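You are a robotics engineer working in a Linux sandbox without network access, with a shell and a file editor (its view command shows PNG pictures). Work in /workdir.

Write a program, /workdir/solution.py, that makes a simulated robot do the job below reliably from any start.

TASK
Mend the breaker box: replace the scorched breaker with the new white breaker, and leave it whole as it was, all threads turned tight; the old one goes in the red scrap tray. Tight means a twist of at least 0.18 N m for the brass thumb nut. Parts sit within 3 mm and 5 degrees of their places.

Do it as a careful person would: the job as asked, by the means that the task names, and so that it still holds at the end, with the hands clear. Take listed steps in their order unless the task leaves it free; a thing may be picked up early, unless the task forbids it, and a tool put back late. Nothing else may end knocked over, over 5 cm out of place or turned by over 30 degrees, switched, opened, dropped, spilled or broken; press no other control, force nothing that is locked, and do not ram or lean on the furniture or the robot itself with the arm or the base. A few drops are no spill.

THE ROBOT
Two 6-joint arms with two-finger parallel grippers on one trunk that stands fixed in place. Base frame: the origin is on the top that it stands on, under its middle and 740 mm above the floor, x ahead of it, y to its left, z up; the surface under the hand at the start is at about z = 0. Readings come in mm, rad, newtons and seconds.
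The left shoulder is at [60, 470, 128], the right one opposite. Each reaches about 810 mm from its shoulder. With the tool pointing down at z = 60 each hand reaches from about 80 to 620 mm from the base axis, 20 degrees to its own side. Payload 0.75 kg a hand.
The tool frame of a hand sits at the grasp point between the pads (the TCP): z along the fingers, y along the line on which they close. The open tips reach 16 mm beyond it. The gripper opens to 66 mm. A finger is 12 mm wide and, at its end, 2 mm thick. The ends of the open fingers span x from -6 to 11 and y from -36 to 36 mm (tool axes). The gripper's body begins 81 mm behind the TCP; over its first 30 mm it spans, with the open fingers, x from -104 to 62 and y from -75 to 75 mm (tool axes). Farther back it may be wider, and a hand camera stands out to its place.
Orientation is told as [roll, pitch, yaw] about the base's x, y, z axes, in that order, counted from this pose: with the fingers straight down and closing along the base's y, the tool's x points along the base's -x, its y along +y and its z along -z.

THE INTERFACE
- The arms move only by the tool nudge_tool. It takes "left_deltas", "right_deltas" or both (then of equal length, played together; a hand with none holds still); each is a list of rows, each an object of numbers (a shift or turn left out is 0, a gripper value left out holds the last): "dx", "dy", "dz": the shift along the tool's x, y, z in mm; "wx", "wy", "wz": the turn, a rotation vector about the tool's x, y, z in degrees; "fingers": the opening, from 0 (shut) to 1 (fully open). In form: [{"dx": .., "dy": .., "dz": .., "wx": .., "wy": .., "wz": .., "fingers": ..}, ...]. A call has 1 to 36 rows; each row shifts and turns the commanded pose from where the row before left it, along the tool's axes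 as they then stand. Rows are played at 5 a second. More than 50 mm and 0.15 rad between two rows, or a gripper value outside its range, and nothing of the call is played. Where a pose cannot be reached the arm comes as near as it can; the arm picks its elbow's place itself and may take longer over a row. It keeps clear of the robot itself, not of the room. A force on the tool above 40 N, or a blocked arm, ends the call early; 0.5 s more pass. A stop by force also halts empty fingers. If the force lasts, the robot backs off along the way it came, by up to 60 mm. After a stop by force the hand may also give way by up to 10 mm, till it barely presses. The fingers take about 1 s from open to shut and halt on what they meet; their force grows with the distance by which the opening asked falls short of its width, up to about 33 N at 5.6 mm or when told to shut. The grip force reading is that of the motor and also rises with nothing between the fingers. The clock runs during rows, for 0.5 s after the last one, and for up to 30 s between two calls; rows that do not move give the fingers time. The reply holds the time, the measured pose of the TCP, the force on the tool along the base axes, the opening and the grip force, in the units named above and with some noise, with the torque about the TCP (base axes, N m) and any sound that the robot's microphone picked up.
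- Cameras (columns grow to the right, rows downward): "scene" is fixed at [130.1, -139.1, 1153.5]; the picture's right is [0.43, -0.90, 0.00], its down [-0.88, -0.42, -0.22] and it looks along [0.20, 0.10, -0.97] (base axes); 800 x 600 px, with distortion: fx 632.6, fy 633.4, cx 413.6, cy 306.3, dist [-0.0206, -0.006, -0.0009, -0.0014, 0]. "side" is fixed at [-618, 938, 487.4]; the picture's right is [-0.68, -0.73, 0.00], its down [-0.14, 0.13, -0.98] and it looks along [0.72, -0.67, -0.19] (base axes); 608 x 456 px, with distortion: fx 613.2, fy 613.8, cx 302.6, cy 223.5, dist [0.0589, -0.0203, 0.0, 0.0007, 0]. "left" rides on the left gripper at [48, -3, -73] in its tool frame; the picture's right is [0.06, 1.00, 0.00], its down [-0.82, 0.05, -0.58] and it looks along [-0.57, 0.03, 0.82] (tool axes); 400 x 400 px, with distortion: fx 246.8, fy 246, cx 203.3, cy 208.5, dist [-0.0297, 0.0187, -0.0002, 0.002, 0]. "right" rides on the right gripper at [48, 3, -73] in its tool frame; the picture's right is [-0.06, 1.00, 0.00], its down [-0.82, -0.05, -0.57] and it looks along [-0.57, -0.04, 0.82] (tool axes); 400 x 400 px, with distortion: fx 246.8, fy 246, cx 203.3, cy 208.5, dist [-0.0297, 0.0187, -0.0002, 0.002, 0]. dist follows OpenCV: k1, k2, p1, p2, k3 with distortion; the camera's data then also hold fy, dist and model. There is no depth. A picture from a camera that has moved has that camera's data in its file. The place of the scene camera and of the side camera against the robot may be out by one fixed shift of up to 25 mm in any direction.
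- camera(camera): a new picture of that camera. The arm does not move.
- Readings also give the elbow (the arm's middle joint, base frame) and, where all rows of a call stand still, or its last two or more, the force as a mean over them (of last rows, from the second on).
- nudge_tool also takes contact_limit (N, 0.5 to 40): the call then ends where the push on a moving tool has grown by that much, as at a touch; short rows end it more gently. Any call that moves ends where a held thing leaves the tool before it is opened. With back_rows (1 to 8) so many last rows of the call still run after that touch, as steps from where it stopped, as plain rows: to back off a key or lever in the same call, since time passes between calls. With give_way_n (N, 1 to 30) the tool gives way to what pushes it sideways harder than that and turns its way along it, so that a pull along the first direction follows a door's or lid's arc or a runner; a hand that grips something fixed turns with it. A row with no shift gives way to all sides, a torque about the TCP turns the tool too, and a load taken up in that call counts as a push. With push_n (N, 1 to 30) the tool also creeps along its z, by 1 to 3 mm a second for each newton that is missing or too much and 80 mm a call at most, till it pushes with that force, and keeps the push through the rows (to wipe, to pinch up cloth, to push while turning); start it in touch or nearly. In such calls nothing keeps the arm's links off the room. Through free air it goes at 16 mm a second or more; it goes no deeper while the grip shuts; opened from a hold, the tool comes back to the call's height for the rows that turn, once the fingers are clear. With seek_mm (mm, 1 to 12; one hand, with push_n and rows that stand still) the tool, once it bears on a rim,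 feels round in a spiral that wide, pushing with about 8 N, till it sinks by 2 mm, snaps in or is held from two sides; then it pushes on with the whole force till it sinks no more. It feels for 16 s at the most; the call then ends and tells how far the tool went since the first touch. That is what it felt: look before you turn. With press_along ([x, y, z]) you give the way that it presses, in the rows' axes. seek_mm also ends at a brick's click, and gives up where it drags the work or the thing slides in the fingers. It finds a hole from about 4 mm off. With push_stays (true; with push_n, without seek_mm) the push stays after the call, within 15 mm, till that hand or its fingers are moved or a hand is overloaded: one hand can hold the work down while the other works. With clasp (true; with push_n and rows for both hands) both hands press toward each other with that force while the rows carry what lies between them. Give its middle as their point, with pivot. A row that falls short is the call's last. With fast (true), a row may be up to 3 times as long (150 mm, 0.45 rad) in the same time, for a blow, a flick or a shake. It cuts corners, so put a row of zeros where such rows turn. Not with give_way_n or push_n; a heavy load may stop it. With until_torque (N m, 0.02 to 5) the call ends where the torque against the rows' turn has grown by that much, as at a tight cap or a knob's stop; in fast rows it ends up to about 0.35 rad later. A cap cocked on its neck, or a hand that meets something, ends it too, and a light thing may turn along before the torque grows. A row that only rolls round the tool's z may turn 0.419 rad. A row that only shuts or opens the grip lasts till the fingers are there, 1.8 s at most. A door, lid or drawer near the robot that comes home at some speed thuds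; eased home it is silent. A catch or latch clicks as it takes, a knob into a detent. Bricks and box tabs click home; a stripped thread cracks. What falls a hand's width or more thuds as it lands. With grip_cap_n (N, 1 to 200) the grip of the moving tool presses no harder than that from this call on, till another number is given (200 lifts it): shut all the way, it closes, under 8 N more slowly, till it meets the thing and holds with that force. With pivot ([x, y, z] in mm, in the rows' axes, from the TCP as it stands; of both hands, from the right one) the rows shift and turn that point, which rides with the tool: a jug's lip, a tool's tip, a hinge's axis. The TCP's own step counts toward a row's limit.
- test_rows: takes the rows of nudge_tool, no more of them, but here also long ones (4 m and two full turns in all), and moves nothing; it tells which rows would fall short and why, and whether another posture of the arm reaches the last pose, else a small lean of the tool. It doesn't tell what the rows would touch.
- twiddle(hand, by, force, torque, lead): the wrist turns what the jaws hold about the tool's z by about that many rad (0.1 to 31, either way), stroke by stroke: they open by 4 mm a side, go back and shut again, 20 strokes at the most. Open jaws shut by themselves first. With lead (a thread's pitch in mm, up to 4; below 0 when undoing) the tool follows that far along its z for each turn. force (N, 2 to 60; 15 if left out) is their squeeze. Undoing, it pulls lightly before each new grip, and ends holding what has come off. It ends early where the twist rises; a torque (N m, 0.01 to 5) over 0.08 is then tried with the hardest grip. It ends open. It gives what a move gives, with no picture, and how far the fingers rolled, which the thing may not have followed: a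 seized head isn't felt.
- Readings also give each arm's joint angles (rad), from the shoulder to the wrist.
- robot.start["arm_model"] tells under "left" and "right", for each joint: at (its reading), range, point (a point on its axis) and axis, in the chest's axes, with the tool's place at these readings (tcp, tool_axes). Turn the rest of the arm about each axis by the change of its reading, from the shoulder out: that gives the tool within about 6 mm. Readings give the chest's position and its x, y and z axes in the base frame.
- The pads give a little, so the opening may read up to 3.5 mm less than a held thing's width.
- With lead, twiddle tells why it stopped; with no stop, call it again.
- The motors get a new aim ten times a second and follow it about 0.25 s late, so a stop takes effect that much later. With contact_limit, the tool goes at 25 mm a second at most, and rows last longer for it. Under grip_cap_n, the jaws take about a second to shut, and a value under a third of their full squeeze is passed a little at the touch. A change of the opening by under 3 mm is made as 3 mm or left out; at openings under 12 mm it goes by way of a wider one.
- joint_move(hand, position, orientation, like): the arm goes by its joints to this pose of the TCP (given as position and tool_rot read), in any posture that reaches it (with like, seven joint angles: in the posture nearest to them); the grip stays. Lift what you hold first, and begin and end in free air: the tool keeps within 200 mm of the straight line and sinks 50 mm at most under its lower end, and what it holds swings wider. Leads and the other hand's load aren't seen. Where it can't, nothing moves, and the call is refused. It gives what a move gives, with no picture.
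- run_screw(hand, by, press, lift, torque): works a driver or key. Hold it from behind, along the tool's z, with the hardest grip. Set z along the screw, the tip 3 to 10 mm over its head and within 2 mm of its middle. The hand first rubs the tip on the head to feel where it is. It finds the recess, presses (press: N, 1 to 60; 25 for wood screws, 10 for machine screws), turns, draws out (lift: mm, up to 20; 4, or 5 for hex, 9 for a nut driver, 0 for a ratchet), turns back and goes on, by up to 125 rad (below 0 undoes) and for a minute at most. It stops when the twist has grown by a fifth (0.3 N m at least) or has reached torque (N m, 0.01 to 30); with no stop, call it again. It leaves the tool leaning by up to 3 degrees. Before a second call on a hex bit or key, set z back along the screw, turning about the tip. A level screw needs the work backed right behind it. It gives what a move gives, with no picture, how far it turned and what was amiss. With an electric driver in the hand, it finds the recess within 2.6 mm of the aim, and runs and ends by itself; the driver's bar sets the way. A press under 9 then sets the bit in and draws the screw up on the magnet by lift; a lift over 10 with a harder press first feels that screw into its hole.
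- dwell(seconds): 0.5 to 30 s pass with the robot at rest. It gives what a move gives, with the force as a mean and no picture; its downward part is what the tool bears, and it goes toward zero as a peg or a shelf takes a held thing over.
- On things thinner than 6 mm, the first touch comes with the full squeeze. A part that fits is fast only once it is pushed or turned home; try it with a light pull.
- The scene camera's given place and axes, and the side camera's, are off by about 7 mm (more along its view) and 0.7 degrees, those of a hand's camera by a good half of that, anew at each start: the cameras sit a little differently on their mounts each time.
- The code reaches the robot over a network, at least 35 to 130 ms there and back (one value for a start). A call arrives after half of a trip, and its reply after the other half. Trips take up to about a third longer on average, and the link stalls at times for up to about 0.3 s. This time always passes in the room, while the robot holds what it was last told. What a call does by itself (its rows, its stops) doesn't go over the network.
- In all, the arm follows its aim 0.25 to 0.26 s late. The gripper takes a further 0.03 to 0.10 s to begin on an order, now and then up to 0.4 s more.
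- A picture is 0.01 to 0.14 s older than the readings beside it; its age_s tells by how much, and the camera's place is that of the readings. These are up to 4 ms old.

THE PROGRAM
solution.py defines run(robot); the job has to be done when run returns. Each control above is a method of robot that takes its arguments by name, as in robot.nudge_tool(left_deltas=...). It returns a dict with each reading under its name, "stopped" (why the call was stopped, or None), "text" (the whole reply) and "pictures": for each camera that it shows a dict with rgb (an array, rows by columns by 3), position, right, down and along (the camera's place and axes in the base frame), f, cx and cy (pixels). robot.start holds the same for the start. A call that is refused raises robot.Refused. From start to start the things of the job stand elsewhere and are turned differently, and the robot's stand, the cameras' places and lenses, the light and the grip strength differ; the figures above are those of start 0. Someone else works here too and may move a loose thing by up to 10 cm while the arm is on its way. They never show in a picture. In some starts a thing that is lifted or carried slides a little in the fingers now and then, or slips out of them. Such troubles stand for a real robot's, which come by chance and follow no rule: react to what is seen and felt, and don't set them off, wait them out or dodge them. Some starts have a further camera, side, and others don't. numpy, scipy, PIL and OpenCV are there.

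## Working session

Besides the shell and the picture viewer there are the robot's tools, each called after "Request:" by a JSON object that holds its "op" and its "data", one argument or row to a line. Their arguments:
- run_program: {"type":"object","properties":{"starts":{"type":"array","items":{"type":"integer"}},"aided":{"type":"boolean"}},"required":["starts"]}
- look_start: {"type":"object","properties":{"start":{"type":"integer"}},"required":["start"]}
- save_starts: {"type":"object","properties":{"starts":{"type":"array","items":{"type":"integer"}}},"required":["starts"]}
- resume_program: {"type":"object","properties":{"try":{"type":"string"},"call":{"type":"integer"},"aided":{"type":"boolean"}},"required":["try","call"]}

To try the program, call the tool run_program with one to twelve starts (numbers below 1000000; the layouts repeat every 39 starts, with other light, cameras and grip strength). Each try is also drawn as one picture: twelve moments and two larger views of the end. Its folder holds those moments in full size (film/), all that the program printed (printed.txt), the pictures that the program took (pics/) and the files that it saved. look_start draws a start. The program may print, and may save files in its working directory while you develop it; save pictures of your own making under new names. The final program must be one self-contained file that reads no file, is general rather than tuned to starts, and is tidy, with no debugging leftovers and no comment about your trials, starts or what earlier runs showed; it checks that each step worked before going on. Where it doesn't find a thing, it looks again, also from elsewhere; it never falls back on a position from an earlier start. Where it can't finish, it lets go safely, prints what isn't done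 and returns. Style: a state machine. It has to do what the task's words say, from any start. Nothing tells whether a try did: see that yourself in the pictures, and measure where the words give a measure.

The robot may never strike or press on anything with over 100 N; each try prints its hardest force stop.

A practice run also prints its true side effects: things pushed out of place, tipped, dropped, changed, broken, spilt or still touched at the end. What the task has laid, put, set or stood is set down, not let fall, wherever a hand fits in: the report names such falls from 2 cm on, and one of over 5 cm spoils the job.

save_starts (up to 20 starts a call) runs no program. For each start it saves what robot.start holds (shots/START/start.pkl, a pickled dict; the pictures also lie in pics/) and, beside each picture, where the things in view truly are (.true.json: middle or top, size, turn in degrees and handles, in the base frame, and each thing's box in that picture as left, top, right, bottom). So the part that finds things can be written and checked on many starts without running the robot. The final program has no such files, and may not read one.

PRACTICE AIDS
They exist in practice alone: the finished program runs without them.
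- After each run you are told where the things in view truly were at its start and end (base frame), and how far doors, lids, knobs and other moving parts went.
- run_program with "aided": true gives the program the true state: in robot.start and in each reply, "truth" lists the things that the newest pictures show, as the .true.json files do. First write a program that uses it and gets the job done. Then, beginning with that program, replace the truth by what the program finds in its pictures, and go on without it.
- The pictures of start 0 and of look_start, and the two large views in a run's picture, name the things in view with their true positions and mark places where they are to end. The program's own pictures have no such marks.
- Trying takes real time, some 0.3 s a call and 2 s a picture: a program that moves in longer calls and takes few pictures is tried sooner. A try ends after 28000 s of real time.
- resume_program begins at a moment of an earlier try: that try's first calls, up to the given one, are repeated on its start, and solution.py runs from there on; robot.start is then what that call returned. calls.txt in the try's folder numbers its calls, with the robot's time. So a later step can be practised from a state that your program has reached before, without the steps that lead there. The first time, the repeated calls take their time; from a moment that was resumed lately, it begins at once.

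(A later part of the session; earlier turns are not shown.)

```bash
cd /workdir; cat dev/hand.py
```

```text
# --------------------------------------------------------------------------
# Moving: a hand with soft joints whose readings are corrected by its camera.
# --------------------------------------------------------------------------
FULL_OPENING = 66.0
FINGER_EDGES = (((8.4, 1.9, 15.9), (13.4, 12.7, -8.8), 14),      # outline of one finger; y from its pad
                ((8.4, -0.1, 15.9), (-1.4, -0.1, 15.9), 6),
                ((-1.4, -0.1, 15.9), (-22.1, 5.7, -40.8), 22))
FINGER_HULL = np.array([(9.6, -1, 17), (-3, -1, 17), (-28, 6, -50), (-28, 60, -50), (19, 60, -50), (19, 28, -32)])
HAND_BODY = lattice(np.linspace(-104, 62, 12), np.linspace(-75, 75, 11), (-74, -111))    # with a margin
MOUNTS = {"left": pose((48, -3, -73), turn((-0.4902, -0.4611, 1.4598))),
          "right": pose((48, 3, -73), turn((-0.4691, -0.4983, 1.5745)))}
JOINTS = [0, 1, 3, 4, 5, 6]
JOINT_PLAY = np.radians([0.15, 0.8, 0.55, 0.14, 0.3, 0.2])       # how far a joint trails its aim, at first guess
JOINT_JERK = np.radians([0.05, 0.14, 0.12, 0.07, 0.12, 0.14])    # scatter of a step that goes on the same way
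JOINT_STILL = np.radians([0.015, 0.03, 0.03, 0.05, 0.04, 0.08])  # smaller steps are left out
JOINT_PACE = np.array([0.06, 0.06, 0.08, 0.12, 0.12, 0.13])      # rad a row through free air
ELBOW_ROOM = 30.0                                                # how far an elbow may stand out beyond its shoulder
CRUISE = 106.0                                                   # nothing on the table is this tall
SLIDE = 15.0                                                     # how far a load may slide down in the fingers
BLOCKED = 27.0                                                   # N, more than the joints' friction makes
STILL = {"dx": 0.0}


class Trouble(Exception):
    """A step did not work."""


def hand_points(opening):
    """Points on the fingers and the body of a hand, in its tool frame."""
    tip, root = lattice((-3, 3, 9), (0, 3), (16,)), lattice((-40, -8, 25), (0, 42), (-80,))
    finger = np.linspace(tip, root, 25).reshape(-1, 3) + (0, opening / 2, 0)
    return np.vstack([finger, finger * (1, -1, 1), HAND_BODY])


class Kinematics:
    def __init__(self, start, side):
        model, chest = start["arm_model"][side], pose(start["chest position"], np.array(start["chest axes"]).T)
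        self.at, self.range = np.array(model["at"])[JOINTS], np.array(model["range"])[JOINTS]
        self.points = apply(chest, model["point"])[JOINTS]
        self.axes = unit(np.array(model["axis"])[JOINTS] @ chest[:3, :3].T)
        self.tool = chest @ pose(model["tcp"], Rotation.from_matrix(np.array(model["tool_axes"]).T).as_matrix())
        self.shoulder = self.points[1]
        self.mirror = np.sign(self.axes[0, 2])                   # the sense of the first and the last joint

    def forward(self, angles):
        """The tool's pose, its slope by each joint, and the elbow's place."""
        T, axes, points = np.eye(4), [], []
        for axis, point, spin in zip(self.axes, self.points, turn(self.axes * (angles - self.at)[:, None])):
            axes.append(T[:3, :3] @ axis)
            points.append(apply(T, point))
            T = T @ pose(point - spin @ point, spin)
        T = T @ self.tool
        return T, np.hstack([np.cross(axes, T[:3, 3] - np.array(points)), axes]).T, points[2]

    def inverse(self, goal, angles):
        """Joint angles near the given ones for a tool pose, or None."""
        for _ in range(40):
            T, slope, _ = self.forward(angles)
            miss = np.r_[goal[:3, 3] - T[:3, 3], turn_vector(goal[:3, :3] @ T[:3, :3].T)]
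            if np.abs(miss / spread(0.01, 0.002)).max() < 1:
                return angles
            step = np.linalg.lstsq(slope, miss, rcond=None)[0]
            angles = angles + step * min(1.0, 0.35 / np.abs(step).max())
        return None

    def allows(self, angles, elbow_room=ELBOW_ROOM):
        return (angles is not None and (angles > self.range[:, 0] + 0.03).all() and (angles < self.range[:, 1] - 0.03).all()
                and abs(self.forward(angles)[2][1]) < abs(self.shoulder[1]) + elbow_room)


class Hand:
    def __init__(self, robot, side):
        self.robot, self.side = robot, side
        self.arm = Kinematics(robot.start, side)
        self.mount = MOUNTS[side]
        self.shift, self.tilt = np.zeros(3), np.eye(3)       # true pose against the read one
        self.width_offset = 0.0
        self.play = JOINT_PLAY.copy()                        # by this much a moving joint trails its aim
        self.lag_doubt = np.array([np.diag([play, 0.3 * play]) ** 2 for play in JOINT_PLAY])    # of each aim and play
        self.going = np.zeros(6)                             # the way each joint went last; 0 amid its play
        self.load, self.grip, self.grasp = None, None, None  # the part held, how, and its pose in the tool frame
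        self.share = 0.0                                     # of that part's edges, the most that a picture has shown
        self.jolted, self.knocked = False, False             # whether it may have turned since, a little or a lot
        self.pops, self.snaps = 0, 0                         # catches heard to open and to shut
        self.read(robot.start)
        self.aim = self.angles.copy()

    def read(self, reply):
        self.reply = reply
        axes = Rotation.from_euler("xyz", reply[self.side + "_tool_rot"]).as_matrix() @ TOOL_DOWN
        self.reading = pose(reply[self.side + "_position"], axes)
        rounded = np.array(reply[self.side + "_joint angles"])[JOINTS]
        exact = self.arm.inverse(self.reading, rounded)
        self.angles = rounded if exact is None else exact
        self.width = reply[self.side + "_grip_width"] + self.width_offset
        self.force = np.array(reply[self.side + "_contact_force"])
        self.twist = reply[self.side + "_wrist_torque"][2]

    @property
    def pose(self):
        return self.as_true(self.reading)

    @property
    def wrist(self):
        """The roll of the wrist in degrees, clockwise as seen from above."""
        return self.arm.mirror * math.degrees(self.angles[5])

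    @property
    def carried(self):
        return [] if self.load is None else [(self.load.solid, self.pose @ self.grasp)]

    def holds(self):
        return abs(self.width + 1.5 - self.grip.width) < 4

    def slip(self):
        """The twist about the pads by which the load lies otherwise than its grip was planned."""
        return to_twist(pose(-PADS) @ self.grasp @ self.grip.pose @ pose(PADS))

    def squared_grasp(self):
        """The grasp as the pads force it to be: its slide along them and its turn about their axis are all that is kept."""
        return pose(PADS) @ from_twist(self.slip() * (1, 0, 1, 0, 1, 0)) @ pose(-PADS) @ inv(self.grip.pose)

    def as_true(self, T):
        return pose(T[:3, 3] + self.shift, self.tilt @ T[:3, :3])

    def as_read(self, T):
        return pose(T[:3, 3] - self.shift, self.tilt.T @ T[:3, :3])

    def correct(self, true_pose):
        self.shift = true_pose[:3, 3] - self.reading[:3, 3]
        self.tilt = turn(turn_vector(true_pose[:3, :3] @ self.reading[:3, :3].T))

    # ---- planning ----

    def distance(self, point):
        return np.linalg.norm((point - self.arm.shoulder)[:2])

    def posture(self, goal, near=None):
        """The joint angles with the elbow up that give a true pose, or None."""
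        goal = self.as_read(goal)
        if near is None:
            heading = math.atan2(*(goal[:3, 3] - self.arm.shoulder)[1::-1])
            roll = math.radians(wrap(math.degrees(heading) - hand_yaw(goal)))
            near = np.array([self.arm.mirror * heading, 0.3, 1.5, 0.0, 1.35, self.arm.mirror * roll])
        angles = self.arm.inverse(goal, near)
        return angles if self.arm.allows(angles) else None

    def reach(self, goal, near=None, most=30):
        """The goal with the fingers leant, from or toward the shoulder, as little as the arm asks, and its posture."""
        axis = np.cross(unit((goal[:3, 3] - self.arm.shoulder) * (1, 1, 0)), (0, 0, 1))
        for lean in np.radians(sorted(range(-most, most + 1, 2), key=abs)):
            leant = swung(goal, goal[:3, 3], lean * axis)
            angles = self.posture(leant, near)
            if angles is not None and angles[2] > 0.4:
                return leant, angles
        raise Trouble("the %s hand cannot reach %s" % (self.side, goal[:3, 3].round()))

    def reaches(self, goal, most=0):
        try:
            return self.reach(goal, most=most) is not None
        except Trouble:
            return False

    def way_to(self, goal, step, angle_step=5.5):
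        """Joint angles along the straight way to a true pose, turning round the side that the wrist allows."""
        goal, start = self.as_read(goal), self.reading
        spin = turn_vector(goal[:3, :3] @ start[:3, :3].T)
        line = goal[:3, 3] - start[:3, 3]
        size = np.linalg.norm(spin)
        for spin in (spin, spin * (1 - 2 * math.pi / size)) if size > 0.5 else (spin,):
            count = max(1, math.ceil(np.linalg.norm(line) / step), math.ceil(np.degrees(np.linalg.norm(spin)) / angle_step))
            way = [self.angles]
            for part in np.arange(1, count + 1) / count:
                way.append(self.arm.inverse(pose(start[:3, 3] + part * line, turn(part * spin) @ start[:3, :3]), way[-1]))
                if not self.arm.allows(way[-1], ELBOW_ROOM + 15):
                    break
            else:
                return way[1:]
        return None

    # ---- moving ----

    def call(self, rows, **options):
        """Play rows; returns why they stopped early, or None."""
        self.read(self.robot.nudge_tool(**{self.side + "_deltas": rows}, **options))
        heard = self.reply.get("heard") or ""
        self.pops, self.snaps = self.pops + heard.count("pop"), self.snaps + heard.count("snap")
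        stop = self.reply["stopped"] or next((key for key in self.reply if "out of reach" in key), None)
        if stop:
            self.aim, self.going = self.angles.copy(), np.zeros(6)
        return stop

    def rows_to(self, aim):
        def rows_for(change):
            twist = to_twist(change)
            if np.linalg.norm(twist[:3]) > 48 or np.linalg.norm(twist[3:]) > 0.145:
                half = from_twist(twist / 2)
                return rows_for(half) + rows_for(inv(half) @ change)
            return [dict(zip(("dx", "dy", "dz", "wx", "wy", "wz"), np.r_[twist[:3], np.degrees(twist[3:])].tolist()))]

        before, self.aim = self.aim, aim
        return rows_for(inv(self.arm.forward(before)[0]) @ self.arm.forward(aim)[0])

    def follow(self, way, rest=0, free=True, **options):
        """Pass through joint angles, each joint's aim leading by its play."""
        if way is None:
            raise Trouble("the %s hand cannot reach its goal" % self.side)
        before, at, going, rows = self.angles, self.angles, np.zeros(6), []
        for angles in way:
            moving = np.abs(angles - at) > JOINT_STILL
            going, at = np.where(moving, np.sign(angles - at), going), np.where(moving, angles, at)
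            rows += self.rows_to(np.where(moving, angles + going * self.play, self.aim))
        self.going = np.where(going == 0, self.going, going)
        rows += [STILL] * rest
        for first in range(0, len(rows), 36):
            stop = self.call(rows[first:first + 36], **options)
            if stop:
                raise Trouble("the %s hand was stopped: %s" % (self.side, stop))
        if free:
            self.learn_play(going, self.angles - before)

    def learn_play(self, going, gone):
        """A Kalman step on the aim, which is never read, and the play of each joint that was told to go."""
        self.lag_doubt[:, 0, 0] += ((0.1 + 2.5 * np.abs(gone).max()) * JOINT_PLAY) ** 2
        self.lag_doubt[:, 1, 1] += (0.04 * JOINT_PLAY) ** 2
        for j in np.flatnonzero(going):
            way, doubt = going[j], self.lag_doubt[j]
            surprise = self.aim[j] - self.angles[j] - way * self.play[j]
            if -0.003 < gone[j] * way < JOINT_STILL[j]:
                surprise = way * max(way * surprise + JOINT_JERK[j], 0.0)
            linked = doubt @ (1, way)
            gain = linked / (linked @ (1, way) + JOINT_JERK[j] ** 2)
            self.aim[j] -= gain[0] * surprise
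            self.play[j] = np.clip(self.play[j] + gain[1] * surprise, 0.4 * JOINT_PLAY[j], 1.8 * JOINT_PLAY[j])
            doubt -= np.outer(gain, linked)

    def move(self, goal, step=30.0, **options):
        """Go straight to a true pose."""
        self.follow(self.way_to(goal, step), **options)

    def travel(self, goal, **options):
        """Rise, and go over all things on the table to a goal or to above it, all joints turning evenly."""
        points = hand_points(self.width)
        if self.load is not None:
            points = np.vstack([points, apply(self.grasp, self.load.shell) + (0, 0, SLIDE)])

        def lack(T):
            return max(0.0, CRUISE - apply(T, points)[:, 2].min())

        for tries in itertools.count():
            if lack(self.pose) < 5:
                break
            if tries > 3:
                raise Trouble("the %s hand does not rise" % self.side)
            heights = np.arange(lack(self.pose) + 2, 0, -20)[::-1]
            self.follow([self.reach(raised(self.pose, height), self.angles)[1] for height in heights])
        way, end = [], self.reach(raised(goal, lack(goal)))[1]
        for angles in np.linspace(self.angles, end, math.ceil(np.abs((end - self.angles) / JOINT_PACE).max()) + 2)[1:]:
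            T = self.as_true(self.arm.forward(angles)[0])
            way.append(self.reach(raised(T, lack(T)), angles)[1] if lack(T) > 2 else angles)
        self.follow(way, **options)

    def miss(self, goal, point=(0, 0, 0)):
        """The twist that would bring a point of the tool to where the goal has it."""
        now = self.pose
        return np.r_[apply(goal, point) - apply(now, point), turn_vector(goal[:3, :3] @ now[:3, :3].T)]

    def adjust(self, goal, limits, point=(0, 0, 0), **options):
        """One small move toward a goal, by those joints that bring more than they scatter."""
        slope = self.arm.forward(self.angles)[1]
        slope[:3] += np.cross(slope[3:].T, self.pose[:3, :3] @ point).T
        slope, miss = slope / limits[:, None], self.miss(goal, point) / limits

        def plan(used):
            step = np.linalg.lstsq(slope * used, miss, rcond=1e-7)[0] * used
            scatter = np.where(step * self.going > 0, JOINT_JERK, JOINT_JERK + 0.15 * JOINT_PLAY) * used
            return ((miss - slope @ step) ** 2).sum() + ((slope * scatter) ** 2).sum(), step

        step = min(map(plan, np.array(list(itertools.product((0, 1), repeat=6)))[1:]), key=lambda each: each[0])[1]
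        self.follow([self.angles + step * min(1.0, 0.12 / np.abs(step).max())], **options)

    def settle(self, goal, across=1.0, height=2.0, angle=0.8, point=(0, 0, 0)):
        """Adjust until the hand is within these limits of the goal; they widen if that takes long."""
        limits = spread((across, across, height), angle)
        for tries in range(16):
            miss = self.miss(goal, point) / limits
            if max(np.hypot(*miss[:2]), abs(miss[2]), np.linalg.norm(miss[3:])) <= 1 + 0.012 * tries ** 2:
                return
            if np.linalg.norm(self.force) > BLOCKED:
                break
            self.adjust(goal, limits, point)
        raise Trouble("the %s hand does not get to its goal" % self.side)

    def push(self, force, way=(0, 0, -1), rows=8, **options):
        """Creep along a way in the base frame till the hand pushes so hard; the aim then leads by 7 mm and 1 more a newton."""
        if not self.call([STILL] * rows, push_n=force, press_along=(way @ self.pose[:3, :3]).tolist(), **options):
            aim = self.arm.forward(self.aim)[0]
            crept = np.multiply(way, 7 + force - (aim - self.reading)[:3, 3] @ way)
            self.aim, self.going = self.arm.inverse(pose(crept) @ aim, self.aim), np.zeros(6)
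            self.lag_doubt[:, 0, 0] += (0.5 * JOINT_PLAY) ** 2

    def fingers_row(self, opening):
        return {"fingers": opening / FULL_OPENING}

    def roll_rows(self, degrees, step=23.5):
        """Rows that turn the wrist alone; above 0 is clockwise as seen from above."""
        count = max(1, math.ceil(abs(degrees) / step))
        self.aim[5] += self.arm.mirror * math.radians(degrees)
        self.going[5] = self.arm.mirror * np.sign(degrees)
        return [{"wz": degrees / count}] * count

    def relax_rows(self):
        """Rows that take the strain off the joints, so that a jolt moves none of them."""
        self.going = np.zeros(6)
        return self.rows_to(self.angles.copy())

    def open(self, opening):
        self.load = None
        self.call([self.fingers_row(min(opening, FULL_OPENING)), STILL])

    def shut(self, force):
        self.call(self.relax_rows() + [self.fingers_row(0), STILL], grip_cap_n=force)

    # ---- its camera ----

    def look(self):
        view = View(self.robot.camera(camera=self.side)["pictures"][self.side], self.pose @ self.mount)
        finger = FINGER_HULL + (0, self.width / 2, 0)
        view.free[view.shadow([apply(self.pose, finger * (1, side, 1)) for side in (-1, 1)])] = 0
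        return view

    def find_camera(self):
        """Fit the camera's place on the hand to the outline of the fingers at three openings; tells whether it fits."""
        shots = []
        for opening in (18.0, 42.0, FULL_OPENING):
            self.open(opening)
            self.call([STILL])
            shots.append((View(self.robot.camera(camera=self.side)["pictures"][self.side]), self.width - self.width_offset))
        parts = [np.linspace(0.15, 0.9, count)[:, None] for *_, count in FINGER_EDGES]
        line = np.vstack([np.add(a, part * np.subtract(b, a)) for (a, b, _), part in zip(FINGER_EDGES, parts)])
        along = np.vstack([np.tile(unit(np.subtract(b, a)), (count, 1)) for a, b, count in FINGER_EDGES])

        def both(points, width=0.0):
            return np.vstack([(points + (0, width / 2, 0)) * (1, side, 1) for side in (-1, 1)])

        def outline(view, width, v):
            view.camera = pose(v[:3] + MOUNTS[self.side][:3, 3], turn(v[3:6]) @ MOUNTS[self.side][:3, :3])
            pixels, normals = view.normals(both(line, width + v[6]), both(along))
            inside = view.project(both(np.tile((-3.0, 10.0, -10.0), (len(line), 1)), width))
            return pixels, normals * np.sign(((pixels - inside) * normals).sum(1, keepdims=True))

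        def misses(v):
            return np.concatenate([((outline(*shot, v)[0] - found) * normals).sum(1)
                                   for shot, (found, normals) in zip(shots, edges)])

        doubt, v = np.r_[spread(4.0, 0.25), 0.4], np.zeros(7)
        grid = np.stack(np.meshgrid(*[np.arange(-15, 15.1, 1.5)] * 3), -1).reshape(-1, 1, 3)
        score = 0.0
        for view, width in shots:
            normals = outline(view, width, v)[1]
            pixels = view.project((both(line, width) - grid).reshape(-1, 3)).reshape(len(grid), -1, 2)
            rise = view.colours_at(pixels + 4 * normals).max(2) - view.colours_at(pixels - 4 * normals).max(2)
            score = score + np.clip(rise, -20, 60).sum(1)
        v[:3] = grid[score.argmax(), 0]
        for reach in (7, 4, 2):
            edges = []
            for view, width in shots:
                pixels, normals = outline(view, width, v)
                offsets, steps = view.steps(pixels, normals, reach)[:2]
                rise = np.maximum(steps.mean(2), 0)
                weight = rise ** 4 * (np.abs(offsets - offsets[rise.argmax(1), None]) < 2.1) + 1e-9
                edges.append((pixels + normals * ((weight @ offsets) / weight.sum(1))[:, None], normals))
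            v = least_squares(lambda v: np.r_[np.arcsinh(misses(v) / 0.4), 0.5 * v / doubt], v, x_scale=doubt).x
        if (np.abs(misses(v)) < 0.7).mean() < 0.7:
            return False
        outline(*shots[0], v)
        self.mount, self.width_offset = shots[0][0].camera, v[6]
        return True
```

```bash
cd /workdir; cat dev/parts.py
```

```text
# --------------------------------------------------------------------------
# The things, in mm.  Box frame: origin on the table under the middle of the
# case, x toward the busbar, y along the row of breakers.
# --------------------------------------------------------------------------
GREY, WHITE, CREAM, SLATE = (195, 195, 195), (215, 215, 215), (215, 210, 175), (130, 130, 135)
RED, GREEN, BLUE, BLACK = (200, 55, 55), (55, 125, 60), (45, 80, 160), (50, 50, 50)
BROWN, WOOD, REDWOOD, BEAM = (95, 70, 45), (95, 55, 30), (135, 75, 50), (205, 170, 120)
BRASS, BORE, STEEL, ORANGE, SCRAP_RED = (190, 143, 50), (85, 65, 25), (165, 165, 165), (190, 90, 34), (150, 47, 42)
BOARD_TOP, BOARD_FRONT, TRAY_FLOOR = 12.0, -125.0, 4.0
THREAD_LENGTH = 6.0                                    # of a nut, at 1 mm a turn
PADS, TIPS = np.array([[3, 0, 10.5], [3.5, 0, 16]])    # the middle of the pads and of the fingertips in the tool frame


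def breaker(body, mark):
    blocks = [(-40, 40, -17.5, 17.5, 0, 43.8, body), (-22.3, 22.3, -17.5, 17.5, 43.8, 66.2, body),
              (-11.8, -4.1, -15, 15, 66.2, 72.6, mark)]
    stripe = [] if mark == BLACK else [(16.1, 19.9, -16.2, 16.2, 66.2, 66.3, mark)]
    holes_and_screws = [(x, y, 2.6, 43.8, 43.9, paint) for x, paint in ((31.2, BLACK), (-31.2, WHITE)) for y in (-9, 9)]
    return Solid(blocks + stripe, holes_and_screws)


COVER = Solid([(-72, -24, -102, 102, 27, 30, GREY), (24, 72, -102, 102, 27, 30, GREY),
               (-24, 24, 55.5, 102, 27, 30, GREY), (-24, 24, -102, -55.5, 27, 30, GREY),
               (-72, -70.5, -102, 102, 0, 27, GREY), (70.5, 72, -102, 102, 0, 27, GREY),
               (-70.5, 70.5, 100.5, 102, 0, 27, GREY), (-70.5, 70.5, -102, -100.5, 0, 27, GREY),
               (24.4, 50.4, -59.2, 59.2, 30, 45.2, GREY), (-54.3, -45.4, -24.2, 24.2, 30, 48, GREY)])
NUT = Solid(drums=[(0, 0, 12.5, 6, 16, BRASS), (0, 0, 6, 0, 6, BRASS), (0, 0, 2.9, -0.05, 16.05, BORE)])
BUSBAR = Solid([(-5.8, 6.8, -53, 53, 7.9, 12.9, ORANGE), (-1, 6.2, -19.7, 19.7, 12.9, 27.3, ORANGE)],
               [(0, y, 1.2, 0, 7.9, ORANGE) for y in (-45, -27, -9, 9, 27, 45)],
               sharp=lambda x, y, z: z > 8 or abs(x) > 2 or abs(y) > 50, creases=False)
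CASE = Solid([(61.5, 69.8, -99.7, 99.7, 12, 41.6, REDWOOD), (-69.8, -61.5, -99.7, 99.7, 12, 41.6, REDWOOD),
              (-61.5, 61.5, 91.2, 99.7, 12, 41.6, REDWOOD), (-61.5, 61.5, -99.7, -91.2, 12, 41.6, REDWOOD),
              (-61.5, 61.5, -91.2, 91.2, 12, 19, WOOD),
              (-61, 61, 71.1, 91, 19, 68.6, BEAM), (-61, 61, -91, -71.1, 19, 68.6, BEAM)],
             [(0, y, 2.1, 68.6, 90, STEEL) for y in (-81, 81)])
TRAY = Solid([(-60, 60, -60, 60, 0, TRAY_FLOOR, SCRAP_RED)]
             + [(x, x + 2, -60, 60, 0, 33, SCRAP_RED) for x in (-60, 58)]
             + [(-60, 60, y, y + 2, 0, 33, SCRAP_RED) for y in (-60, 58)]
             + [(x, x + 5, -65, 65, 33, 34.5, SCRAP_RED) for x in (-65, 60)]
             + [(-65, 65, y, y + 5, 33, 34.5, SCRAP_RED) for y in (-65, 60)],
             sharp=lambda x, y, z: z > 34 and max(abs(x), abs(y)) > 64 and min(abs(x), abs(y)) < 52)
BOARD = Solid([(BOARD_FRONT, 205, -400, 400, 0, BOARD_TOP, TEAL)])
CLEATS = Solid([(-81, 81, -26, 26, 12, 22, BEAM), (-26, 26, -111, 111, 12, 22, BEAM)])
BEYOND_BOARD = Solid([(192 + 30 * k, 420, -600, 600, 0, 38 + 42 * k, BLACK) for k in range(5)]
                     + [(-125, 420, 408, 600, 0, 90, BLACK)])
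STRANGER = Solid(drums=[(0, 0, 30, 0, 60, BLACK)])
ROBOT_FEET = Solid(drums=[(0, 0, 52, 0, 60, BLACK), (0, 0, 30, 0, 900, BLACK)]
                   + [(20, y, 110, 0, 200, BLACK) for y in (-470, 470)])

Grip = collections.namedtuple("Grip", "pose width lean fitting")     # pose: the tool's, in the frame of the part


def grips_at(point, yaws, width, most_lean, fitting=True):
    """Ways to take a part with the pads at a point; the fitting ones serve to put it into the box."""
    leans = np.arange(-most_lean, most_lean + 1, 4)
    return [Grip(hand_pose(*point, yaw) @ turned(y=lean) @ pose(-PADS), width, lean, fitting and abs(lean) <= 12)
            for yaw in yaws for lean in leans]


class Thing:
    """Something to be found.  Its lyings are the ways it can rest, the proper one first."""

    def __init__(self, name, solid, colours, lyings=((0, 0),), period=360):
        self.name, self.solid, self.colours, self.period = name, solid, colours, period
        self.is_nut = solid is NUT
        self.corners = np.vstack(solid.hulls)
        low, high = self.corners.min(0), self.corners.max(0)
        self.middle, self.size = (low + high) / 2, high - low
        self.shell = lattice(*(np.linspace(a, b, int((b - a) / 9) + 2) for a, b in zip(low, high)))
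        self.lyings = [self.rested(turned(*each)) for each in lyings]
        self.place = None                              # its pose while it lies about
        self.seat = None                               # its pose in the box frame while it is in the box
        self.last_seen = None                          # its pose when it was lost
        self.done = False

    @property
    def lost(self):
        return self.place is None and self.seat is None

    def lose(self, T):
        self.last_seen, self.place, self.seat, self.done = T, None, None, False

    def rested(self, T):
        """T, shifted to rest on the origin."""
        return pose(-np.r_[apply(T, self.middle)[:2], apply(T, self.corners)[:, 2].min()]) @ T


class Part(Thing):
    """A part of the box.

    home: its place in the box frame; yaw, lean: those of the hand which takes it from there; entry: the height over
    its home at which it meets the other parts; parking: where it had best wait; catch: if it snaps in, the point on its
    top at which to press it.
    """

    def __init__(self, name, solid, colours, lyings, grips, home, yaw, entry, parking, lean=0, catch=None):
        super().__init__(name, solid, colours, lyings)
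        self.grips, self.yaw, self.lean = grips, yaw, lean
        self.entry, self.parking, self.catch = entry, np.r_[parking, 0], catch
        self.margins = (10, 20, 32) if self.is_nut else (10,)     # of bare ground round its parking place
        self.home = self.seat = pose(home)
        self.astray = False                            # it has toppled, or it lies in the way
        self.loosened = False
        self.misses = 0                                # tries at putting it in since it was taken up

    @property
    def height(self):
        """How far over its home it sits."""
        return self.seat[2, 3] - self.home[2, 3]

    def seat_at(self, T):
        """How it sits if it is seen at this pose in the box frame; None if that is not at its home."""
        off = inv(self.home) @ T
        yaw, height = 0.0 if self.is_nut else yaw_of(off), off[2, 3]
        most_turn, most_height = (10, 11) if self.is_nut else (5, 3)
        if math.hypot(*off[:2, 3]) > 2.5 or max(tilt_of(off), abs(yaw)) > most_turn or abs(height) > most_height:
            return None
        return self.home @ flat(*off[:3, 3], yaw) if self.solid is COVER else raised(self.home, height)

    def alike(self, T):
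        """The poses that look the same as T; of a round part, the first has its x level."""
        level = math.degrees(math.atan2(-T[2, 0], T[2, 1]))
        return [T @ turned(z=level + spin) for spin in range(0, 360, 30)] if self.is_nut else [T]

    def best_lying(self, grasp, most_lean=52):
        """The most upright way in which a hand that holds the part so can set it down."""
        held = [hand_pose(0, 0, 0, 0) @ turned(y=lean) @ grasp for lean in range(-most_lean, most_lean + 1, 2)]
        for lying in self.lyings:
            up = lying[2, :3]
            ups = [unit(T[2, :3] * (1, 1, 0)) if self.is_nut and abs(up[2]) < 0.5 else up for T in held]
            misses = [np.cross(T[:3, :3] @ each, (0, 0, 1)) if T[2, :3] @ each > 0.97 else None for T, each in zip(held, ups)]
            for size, index in sorted((np.linalg.norm(miss), k) for k, miss in enumerate(misses) if miss is not None):
                T = self.rested(pose(axes=turn(misses[index] * min(1, 0.07 / (size + 1e-9)))) @ held[index])
                if apply(T @ inv(grasp), HAND_BODY)[:, 2].min() > 0:
                    return T
        return self.rested(held[len(held) // 2])


def make_nut(side, sign):
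    grips = grips_at((0, 0, 10), (-90 * sign,), 24.5, 12)
    grips += [grip for z in (7.5, 11.5) for grip in grips_at((0, 0, z), (-90 * sign,), 24.5, 180, False)]
    return Part(side + " thumb nut", NUT, (BRASS, WHITE), ((0, 0), (0, 44), (0, 90), (0, 180)), grips,
                home=(0, 81 * sign, 73), yaw=-90 * sign, entry=17, parking=(0, 150 * sign))


def make_breaker(name, body, mark, y=0):
    grips = grips_at((0, 0, 54.5), (90, -90), 44.5, 60)
    grips += [grip for x in (-22, 22) for grip in grips_at((x, 0, 25), (0, 180), 35.0, 180, False)]
    return Part(name, breaker(body, mark), (body,), ((0, 0), (90, 0), (-90, 0), (0, 90), (0, -90)), grips,
                home=(0, y, 20), yaw=90, entry=72.6, parking=(0, -200), catch=(8, 0, 66.2))


def make_cover():
    return Part("cover", COVER, (GREY,), ((0, 0),), grips_at((-49.85, 0, 40), (90, -90), 9.0, 12),
                home=(0, 0, 43), yaw=90, entry=23, parking=(-213, -145))


def make_busbar():
    grips = grips_at((3, 0, 23), (0,), 39.0, 64) + grips_at((3, 0, 23), (180,), 39.0, 64, False)
    grips += grips_at((3, 0, 26.5), (0, 180), 39.0, 64, False)
    return Part("busbar", BUSBAR, (ORANGE,), ((0, 0), (0, 90), (0, -110)), grips,
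                home=(31.2, 0, 56), yaw=0, entry=8, parking=(BOARD_FRONT, 40), lean=-4, catch=(2.6, 0, 27.3))


class Relief:
    """The heights of things over the table, spread sideways by a margin."""
    CELL, CORNER, SHAPE = 2.0, np.array([-200.0, -720.0]), (480, 720)

    def __init__(self, placed, margin=0.0):
        self.heights = np.zeros(self.SHAPE, np.float32)
        for hull in sorted(Group(placed).hulls, key=lambda hull: hull[:, 2].max()):
            cv2.fillConvexPoly(self.heights, cv2.convexHull(self.cells(hull)[:, ::-1].copy()), float(hull[:, 2].max()))
        width = 2 * round(margin / self.CELL) + 1
        self.heights = cv2.dilate(self.heights, cv2.getStructuringElement(cv2.MORPH_ELLIPSE, (width, width)))

    def cells(self, points):
        return np.round((points[:, :2] - self.CORNER) / self.CELL).astype(np.int32)

    def at(self, points):
        return self.heights[tuple(np.clip(self.cells(points), 0, np.subtract(self.SHAPE, 1)).T)]

    def is_level(self, points, margin):
        """Whether the ground under these points and round them is bare and of one height."""
        heights = self.at((points[:, None] + lattice(*[(-margin, 0, margin)] * 2, (0,))).reshape(-1, 3))
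        return heights.min() == heights.max() <= BOARD_TOP

    def room(self, points):
        """How far these points could go down."""
        return (points[:, 2] - self.at(points)).min()


class Bench:
    """What is known of the things on the table."""
    LYING_DOUBT = spread((10, 10, 4), (5, 5, 8))
    NUT_DOUBT = spread((10, 10, 4), (1.3, 1.3, 8))

    def __init__(self):
        self.nuts = [make_nut("left", 1), make_nut("right", -1)]
        self.cover, self.busbar = make_cover(), make_busbar()
        self.old, self.new = make_breaker("scorched breaker", BROWN, BLACK), make_breaker("new breaker", WHITE, BLUE)
        self.neighbours = [make_breaker("main switch", SLATE, RED, 36), make_breaker("lighting breaker", CREAM, GREEN, -36)]
        self.parts = [*self.nuts, self.cover, self.busbar, self.old, self.new, *self.neighbours]
        self.new.seat = None
        for part in self.neighbours:
            part.done = True
        self.tray = Thing("scrap tray", TRAY, (SCRAP_RED,), period=90)
        self.case = Thing("breaker box", self.assembly(), (GREY,))
        self.case.lyings = [raised(pose(), -BOARD_TOP)]
        self.strangers = []                            # (solid, pose) of unknown things that were felt in the way

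    @property
    def box(self):
        return self.case.place

    def pose_of(self, thing):
        return thing.place if thing.seat is None else self.box @ thing.seat

    def due(self):
        """The part that the job asks for next, or None."""
        if self.old.seat is not None:
            return next(part for part in self.parts if part.seat is not None)
        order = (self.old, *self.neighbours, self.new, self.busbar, self.cover, *self.nuts[::-1])
        return next((part for part in order if not part.done), None)

    def open_catches(self):
        """How many catches are yet to be shut, once the scorched breaker is out."""
        return sum(not part.done for part in (self.busbar, self.new, *self.neighbours))

    def note(self, thing, T):
        """Take down where a thing is: in the tray, lying about, or at its home, where a catch needs a press at most."""
        if thing is self.tray:
            thing.place = flat(*T[:2, 3], Relief([(BOARD, self.box)]).at(T[None, :3, 3])[0], yaw_of(T))
        else:
            thing.seat = thing.seat_at(inv(self.box) @ T)
            thing.place = T if thing.seat is None else None
            thing.done = thing.seat is not None and thing.catch is not None and self.old.seat is None
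            resting = apply(T, thing.corners)[:, 2].min()
            thing.astray = thing.seat is None and (tilt_of(T) > 25 or resting > BOARD_TOP + 14)
        if self.old.place is not None and self.tray.place is not None:
            inside = apply(inv(self.tray.place) @ self.old.place, self.old.corners)
            self.old.done = np.abs(inside[:, :2]).max() < 66 and inside[:, 2].min() < TRAY_FLOOR + 10
            self.old.astray &= not self.old.done

    def assembly(self, without=None):
        return Group([(CASE, pose())] + [(p.solid, p.seat) for p in self.parts if p.seat is not None and p is not without])

    def loose(self, without=None):
        return [(t.solid, t.place) for t in (self.tray, *self.parts) if t.place is not None and t is not without]

    def scene(self, without=None):
        """All that is known to be in sight, as (solid, pose)."""
        if self.box is None:
            return [(BOARD, pose((320, 0, 0)))]
        return [(BOARD, self.box), (self.assembly(without), self.box)] + self.loose(without)

    def relief(self, margin=0.0, without=None):
        fixed = [] if self.box is None else [(CLEATS, self.box), (BEYOND_BOARD, self.box), (ROBOT_FEET, pose())]
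        return Relief(self.scene(without) + fixed + self.strangers, margin)

    def free_spots(self, wish):
        """Points on the table or the board, each with turns to try, the nearest to a wish first."""
        points = lattice(range(60, 501, 10), range(-400, 401, 10), (0,))
        points[:, 2] = self.relief().at(points)
        points, turns = points[points[:, 2] <= BOARD_TOP], np.arange(-180, 180, 30)
        cost = np.linalg.norm(points - wish, axis=1)[:, None] + np.abs(turns)
        return ((points[k // len(turns)], turns[k % len(turns)]) for k in cost.argsort(None))

    def patches(self, view, thing, others):
        """Pixels at which a patch of the thing's colour and size shows that is no known thing, the likeliest first."""
        known, found = Group(others), []
        level = BOARD_TOP + thing.size[2] / 2
        scale = view.focal[0] / (view.eye[2] - level) * 0.85
        blur = max(1.5, 0.22 * thing.size.max() * scale)
        for rank, colour in enumerate(thing.colours):
            alike = [hull for hull, paint in zip(known.hulls, known.colours) if tinted(chroma(paint), colour, 0.05)]
            mask = view.shows(colour) & (view.free > 0) & ~view.shadow(alike, 2 + round(3 * scale))
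            mask = cv2.morphologyEx(mask.astype(np.float32), cv2.MORPH_OPEN, np.ones((2 + round(2 * scale),) * 2))
            density = cv2.GaussianBlur(mask, (0, 0), blur) - 0.7 * cv2.GaussianBlur(mask, (0, 0), 2.5 * blur)
            peaks = (density == cv2.dilate(density, np.ones((int(2 * blur) + 3,) * 2))) & (density > 0.04)
            for row, column in np.argwhere(peaks):
                ray = view.rays((column, row))[0]
                x, y, _ = view.eye + ray * (level - view.eye[2]) / min(ray[2], -1e-3)
                if -0.4 * thing.size.max() < x < 535 and abs(y) < 500 and math.hypot(x, y) > 80:
                    found.append((rank - density[row, column], (column, row)))
        return [pixel for _, pixel in sorted(found)]

    @staticmethod
    def support(view, pixel, height, relief):
        """The point that bears a thing whose middle, so high above it, is seen at this pixel."""
        ray = view.rays(pixel)[0]
        points = view.eye + ray * ((np.arange(100, -1, -1.0) + height - view.eye[2]) / ray[2])[:, None] - (0, 0, height)
        return points[np.argmax(points[:, 2] <= relief.at(points) + 0.01)]

    def detect_fallen(self, view, thing, others, relief):
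        """The best fit of a part that has sunk straight down from where it was lost, onto what is below."""
        last, middle = thing.last_seen, apply(thing.last_seen, thing.middle)
        guesses = [swung(last, middle, np.radians(each)) for each in lattice(*[range(-30, 31, 15)] * 2, (-12, 0, 12))]
        guesses = [raised(T, -relief.room(apply(T, thing.solid.points))) for T in guesses]
        pivot = pose(apply(guesses[len(guesses) // 2], thing.middle))
        return align(view, thing.solid, guesses, self.LYING_DOUBT, 30, others, pivot, slack=8, keep=4)

    def detect_at(self, view, thing, pixel, relief):
        """The best fit of a thing whose middle shows near a pixel, lying in any of its ways."""
        fits, others, doubt = [], self.scene(thing), self.NUT_DOUBT if thing.is_nut else self.LYING_DOUBT
        for lying in thing.lyings:
            point = self.support(view, pixel, apply(lying, thing.middle)[2], relief)
            round_one = thing.is_nut and abs(lying[2, 2]) > 0.9
            guesses = [flat(*point, yaw) @ lying for yaw in range(0, 1 if round_one else thing.period, 12)]
            fits.append(align(view, thing.solid, guesses, doubt, 10 + 0.42 * thing.size.max(), others, flat(*point), 6, 3))
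        return max(fits, key=merit)

    def detect(self, view, thing):
        """The best fit of a thing anywhere in a view."""
        others, relief, best = self.scene(thing), self.relief(without=thing), Fit(None, 0.0, 0)
        if thing in self.parts and thing.last_seen is not None:
            home = self.box @ thing.home
            at_home = track(view, thing.solid, home, spread((1, 1, 4), 1.5), 4, others, drops=(0, -6))
            if at_home.share > 0.65 and at_home.count > 40 and apart(home, thing.last_seen)[0] < 150:
                return at_home
            best = self.detect_fallen(view, thing, others, relief)
        for pixel in self.patches(view, thing, others)[:3]:
            if merit(best) < 0.6 or thing.is_nut:
                best = max(best, self.detect_at(view, thing, pixel, relief), key=merit)
        return best
```

```bash
cd /workdir; sed -n 1,345p dev/job.py
```

```text
# --------------------------------------------------------------------------
# The job.
# --------------------------------------------------------------------------
FULL_GRIP = 200.0
NUT_OPENING = 34.0
STROKE = 324.0                                         # degrees that the wrist turns a nut at a time
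SEATED, TIGHT = 0.17, 0.33                             # N m at the wrist, its friction included
HAND_DOUBT = spread(3, 1.5)
SLIDE_DOUBT = spread((0.05, 0.05, 3), 0.05)             # of a load, about the pads
GRASP_DOUBT = spread((0.5, 0.3, 3), (1, 0.7, 0.5))
KNOCKED_DOUBT = spread((0.5, 0.3, 3), (1, 4, 0.5))
LEANING_DOUBT = spread((1, 0.3, 3), (0.5, 8, 0.5))
BUSBAR_LEANS = (-14, 14, -28, 28)
STUCK = 11.5                                           # N at the hand; this much begins to lift the whole box
STUD_TIPS = 18.0                                       # a cover that sticks higher stands on the studs
EDGE_GAP = 12.0                                        # the busbar is set on its pins and slid to lean on the board
MOST_MISSES, MOST_TROUBLES, MOST_STEPS = 4, 24, 400


class Job:
    """The state machine.  Each state is a method that does one step, checks it and returns the next state."""

    def __init__(self, robot):
        self.robot, self.bench = robot, Bench()
        self.hands = {side: Hand(robot, side) for side in ("left", "right")}
        self.hand, self.part = self.hands["right"], None       # the hand at work, and what it works on
        self.prepared = False
        self.scene_fix = pose()                                # corrects the given place of the scene camera
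        self.false_pops = 0                                    # those heard with no part loose, less those not heard
        self.box_missed = 0                                    # close looks in a row that did not show the box
        self.steps, self.troubles = 0, 0

    @property
    def slack_catches(self):
        """How many more catches were heard to open than should be open."""
        return sum(hand.pops - hand.snaps for hand in self.hands.values()) - self.false_pops - self.bench.open_catches()

    def step(self, state):
        self.steps += 1
        try:
            return self.give_up() if self.steps == MOST_STEPS else state()
        except (Trouble, self.robot.Refused) as trouble:
            print("Trouble: %s." % trouble)
            self.troubles += 1
            if state == self.give_up or self.steps >= MOST_STEPS:
                return self.report
            return self.recover if self.troubles < MOST_TROUBLES else self.give_up

    # ---- states ----

    def choose(self):
        bench, hand = self.bench, self.hand
        if not self.prepared:
            return self.prepare
        if bench.box is None:
            return self.find_box
        if self.box_missed > 1:
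            return self.check_box
        if hand.load is not None:
            self.part = hand.load
            if self.part is bench.old and not bench.tray.lost:
                return self.scrap
            tries = MOST_MISSES if abs(math.degrees(hand.slip()[4])) < 10 else 1
            fits = hand.grip.fitting and hand is self.own_hand(self.part) and self.part.misses < tries
            return self.insert if fits and self.part is bench.due() is not bench.old else self.park
        self.part = next((thing for thing in (*bench.parts, bench.tray) if thing.lost), None)
        if self.part is not None:
            return self.search
        self.part = next((part for part in bench.parts if part.astray), None)
        if self.part is not None:
            return self.take
        if self.slack_catches > 0 and bench.old.done:
            return self.fasten
        self.part = bench.due()
        if self.part is None:
            return self.finish
        if self.part.is_nut and self.part.seat is not None:
            if bench.old.seat is None:
                return self.screw_down
            if not self.part.loosened:
                return self.unscrew
        return self.take

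    def prepare(self):
        """Learn where each camera sits on its hand."""
        for hand in self.hands.values():
            self.use(hand)
            side = np.sign(hand.arm.shoulder[1])
            for x, y, z in ((310, 440, 290), (330, 250, 220), (180, 220, 220)):
                hand.travel(hand_pose(x, side * y, z, 0))
                if hand.find_camera():
                    break
            else:
                raise Trouble("the %s camera does not show its fingers" % hand.side)
        self.prepared = True
        return self.choose

    def find_box(self):
        """The hand's camera tells where the box is, the scene camera how it is turned."""
        bench, overview = self.bench, self.overview()
        seen = self.find(bench.case)
        rough = flat(*seen[:2, 3], 0, yaw_of(seen))
        guesses = [rough @ turned(z=yaw) for yaw in (-6, -3, 0, 3, 6)]
        above = align(overview, bench.case.solid, guesses, spread((25, 25, 15), (0.7, 0.7, 4)), 60, [(BOARD, rough)])
        level = flat(0, 0, 0, yaw_of(above.pose if merit(above) > 0.45 else rough))
        tcp = self.hand.pose[:3, 3]
        middle = tcp + apply(level, seen[:3, :3].T @ (seen[:3, 3] - tcp))
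        bench.case.place = pose((*middle[:2], 0)) @ level
        self.hand.correct(bench.box @ inv(seen) @ self.hand.pose)
        if merit(above) > 0.45:
            self.scene_fix = bench.box @ inv(above.pose)
        return self.choose

    def check_box(self):
        """The hand's camera has lost the box: see from above whether it has been moved."""
        bench, overview = self.bench, self.overview()
        guesses = [bench.box @ turned(z=yaw) for yaw in range(-30, 31, 5)]
        found = align(overview, bench.assembly(), guesses, spread((25, 25, 1), (0.3, 0.3, 4)), 120, [(BOARD, bench.box)])
        if merit(found) > 0.45 and max(apart(found.pose, bench.box)) > 5:
            bench.case.place = flat(*found.pose[:2, 3], 0, yaw_of(found.pose))
        self.hand.correct(self.hand.reading)
        self.box_missed = 0
        return self.choose

    def search(self):
        self.bench.note(self.part, self.find(self.part))
        return self.choose

    def unscrew(self):
        nut = self.part
        self.go_to_nut(nut)
        for _ in range(max(1, math.ceil((THREAD_LENGTH + 0.25 - nut.height) * 360 / STROKE))):
            self.stroke(nut, -STROKE, FULL_GRIP if nut.height < 0.8 else 22)
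        self.leave_nut(nut)
        if nut.height < THREAD_LENGTH - 1.2:
            raise Trouble("the %s has not come up" % nut.name)
        nut.loosened = True
        return self.choose

    def take(self):
        bench, part = self.bench, self.part
        hand, grip, opening = self.plan_grip(part)
        planned = bench.pose_of(part)
        self.use(hand)
        hand.travel(backed(planned @ grip.pose, 60))
        hand.open(opening)
        for distance, height in ((60, 12), (26, 4), (0, 1.5)):
            goal = hand.reach(backed(bench.pose_of(part) @ grip.pose, distance))[0]
            hand.move(goal, step=6 + distance / 3)
            view = self.look(wide=distance == 60)
            if part.seat is None:
                self.spot(part, view, needed=distance > 0)
                if max(apart(planned, part.place)) > 20:
                    hand.move(backed(hand.pose, 60 - distance))
                    return self.choose
            if distance < 60:
                hand.settle(hand.reach(backed(bench.pose_of(part) @ grip.pose, distance))[0], 0.8, height)
        hand.grip, hand.grasp = grip, inv(hand.pose) @ bench.pose_of(part)
        hand.share, hand.jolted, hand.knocked = 0.0, True, False
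        hand.shut(FULL_GRIP)
        if not hand.holds():
            raise Trouble("the grip on the %s is not right" % part.name)
        return self.lift

    def lift(self):
        hand, part = self.hand, self.part
        start, seat, place = hand.pose, part.seat, part.place
        hand.load, part.seat, part.place, part.astray, part.misses = part, None, None, False, 0
        if not self.pull(20):
            hand.load, part.seat, part.place, part.loosened = None, seat, place, False
            raise Trouble("the %s does not come up" % part.name)
        if seat is not None:
            hand.move(raised(start, max(part.entry + 10, 40) - (seat[2, 3] - part.home[2, 3])), step=8)
        self.look()
        return self.choose

    def park(self):
        bench, hand, part = self.bench, self.hand, self.part
        spot = self.plan_spot(part)
        hand.travel(spot @ inv(hand.grasp))
        self.look(wide=True)
        try:
            hand.move(hand.reach(raised(spot, 24) @ inv(hand.grasp))[0], step=10, contact_limit=20)
        except Trouble:
            if hand.holds():
                bench.strangers.append((STRANGER, pose(spot[:3, 3])))
            raise
        self.look()
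        self.touch_down(spot)
        leaning = part is bench.busbar and tilt_of(spot) < 25
        if leaning:
            hand.push(2, bench.box[:3, 0], rows=14)
        self.let_go(part, relax=not leaning)
        if tilt_of(spot) < 25:
            self.confirm(part)
        else:
            part.lose(part.place)                              # it may roll or topple
        return self.choose

    def scrap(self):
        bench, hand, part = self.bench, self.hand, self.part
        hand.travel(self.plan_spot(part) @ inv(hand.grasp) @ pose((35, 0, 0)))
        self.spot(bench.tray, self.look(wide=True))
        bench.note(bench.tray, bench.tray.place)
        spot = self.plan_spot(part)
        hand.move(hand.reach(raised(spot, 45) @ inv(hand.grasp))[0], step=15)
        self.look()
        self.touch_down(spot)
        self.let_go(part)
        self.check_tray()
        return self.choose

    def insert(self):
        hand, part = self.hand, self.part
        part.misses += 1
        self.false_pops += min(self.slack_catches, 0)
        hand.travel(self.over_home(part.entry + 18))
        self.look(wide=True)
        hand.move(self.over_home(part.entry + 20), step=10)
        for height, across in ((18, 1.2), (10, 0.8), (5, 0.5), (5, 0.5)):
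            self.look(needed=True)
            hand.settle(self.over_home(part.entry + height), across, 2.0, across, hand.grasp[:3, 3])
        if self.sink():
            return self.press_home
        if part is not self.bench.cover or self.load_height() < STUD_TIPS:
            hand.push(6, seek_mm=2)
            if self.sink():
                return self.press_home
        hand.move(raised(hand.pose, part.entry + 12 - self.load_height()), step=6, free=False)
        raise Trouble("the %s does not go into its place" % part.name)

    def press_home(self):
        bench, hand, part = self.bench, self.hand, self.part
        caught = part.catch is not None and self.press(-1)
        if part.catch is None:
            hand.push(2 if part.is_nut else 4, rows=12)
        if not caught and not part.is_nut:
            self.look()
            if self.load_height() > (6 if part.catch is None else 2.5):
                raise Trouble("the %s does not go home" % part.name)
        self.let_go(part)
        if part.is_nut:
            part.place, part.seat = None, raised(part.home, THREAD_LENGTH)
            return self.choose
        hand.move(hand.reach(backed(hand.pose, 25), hand.angles)[0], step=10)
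        hand.open(FULL_OPENING)
        if part.catch is None:
            self.confirm(part)
        else:
            part.place, part.seat = None, part.home
            self.measure(part)
            if part.height > 2.5:
                part.lose(bench.pose_of(part))
        if part.seat is None or part.catch is None and part.height > 1.0:
            raise Trouble("the %s is not home" % part.name)
        part.seat, part.done = raised(part.seat, -part.height), True
        return self.choose

    def fasten(self):
        """A catch has opened that should be shut: see that the breakers are in line, and press each part that has one."""
        bench, covered = self.bench, self.bench.cover.seat is not None
        for part in (*bench.neighbours, bench.new, bench.busbar):
            if not part.done or covered and part is bench.busbar:
                continue
            self.use(self.own_hand(part))
            hand, goal = self.hand, bench.pose_of(part) @ hand_pose(*part.catch, 90) @ pose(-TIPS)
            hand.travel(backed(goal, 50))
            hand.open(FULL_OPENING)
            view = self.look(wide=True, needed=True)
            if not covered and part is not bench.busbar:
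                part.place, part.seat = bench.pose_of(part), None
                self.spot(part, view)
                bench.note(part, part.place)
                if part.seat is None:
                    return self.choose
            hand.open(0)
            hand.move(backed(goal, 12), step=8)
            self.look()
            hand.settle(backed(goal, 8), 1.0, 2.5, 1.5, TIPS)
            hand.push(2, rows=10)
            self.press(self.slack_catches - 1)
            hand.move(backed(goal, 30), step=6)
            part.seat = part.home
            if self.slack_catches <= 0:
                return self.choose
        self.false_pops += self.slack_catches
        return self.choose

    def screw_down(self):
        """Whole strokes while the nut is well above the cover, then steps that feel for it."""
        nut = self.part
        self.go_to_nut(nut)
        reckoned = nut.height
        for _ in range(12):
            if nut.height > (2.1 if reckoned > 2.1 else 3.2):
                self.stroke(nut, STROKE, 22)
                reckoned -= STROKE / 360
            else:
                self.grip_nut(nut, -STROKE / 2, 22)
                if self.turn_until(SEATED, [3, 3, 6] + [10] * 31, 1):
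                    return self.tighten
            self.release_nut(nut)
        raise Trouble("the %s does not go down" % nut.name)

    def tighten(self):
        hand, nut = self.hand, self.part
        self.release_nut(nut)
        self.grip_nut(nut, -20, FULL_GRIP, pose((-2.5, 0, 2)))
        tight = self.turn_until(TIGHT, [3] * 15, 2)
        hand.call(hand.relax_rows())
        self.leave_nut(nut)
        if not tight or nut.height > 1.5:
            raise Trouble("the %s is not tight" % nut.name)
        nut.done = True
        return self.choose

    def recover(self):
        """Let go of what is fast, note what was lost, and draw back."""
        hand = self.hand
        hand.call(hand.relax_rows() + [STILL] * 3)
        hand.jolted = hand.knocked = True
        if hand.load is not None and (not hand.holds() or apart(hand.pose, self.over_home(0))[0] < 2.5):
            hand.load.lose(hand.pose @ hand.grasp)
            hand.load = None
        if hand.load is None:
            hand.open(hand.width + 10)
        if hand.pose[2, 3] < CRUISE + 20:
            way_out = backed(hand.pose, 30) if hand.load is None else raised(hand.pose, 30)
            hand.move(hand.reach(way_out, hand.angles)[0], step=6, free=False)
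        return self.choose

    def give_up(self):
        """Set down what is held, at a parking place or else right below, and draw back."""
        hand = self.hand
        if hand.load is not None and hand.holds():
            self.part = hand.load
            try:
                self.park()
            except Trouble:
                for _ in range(3 * (hand.load is not None)):
                    hand.push(3, rows=30)
        hand.open(hand.width + 10)
        self.rest()
        return self.report
```

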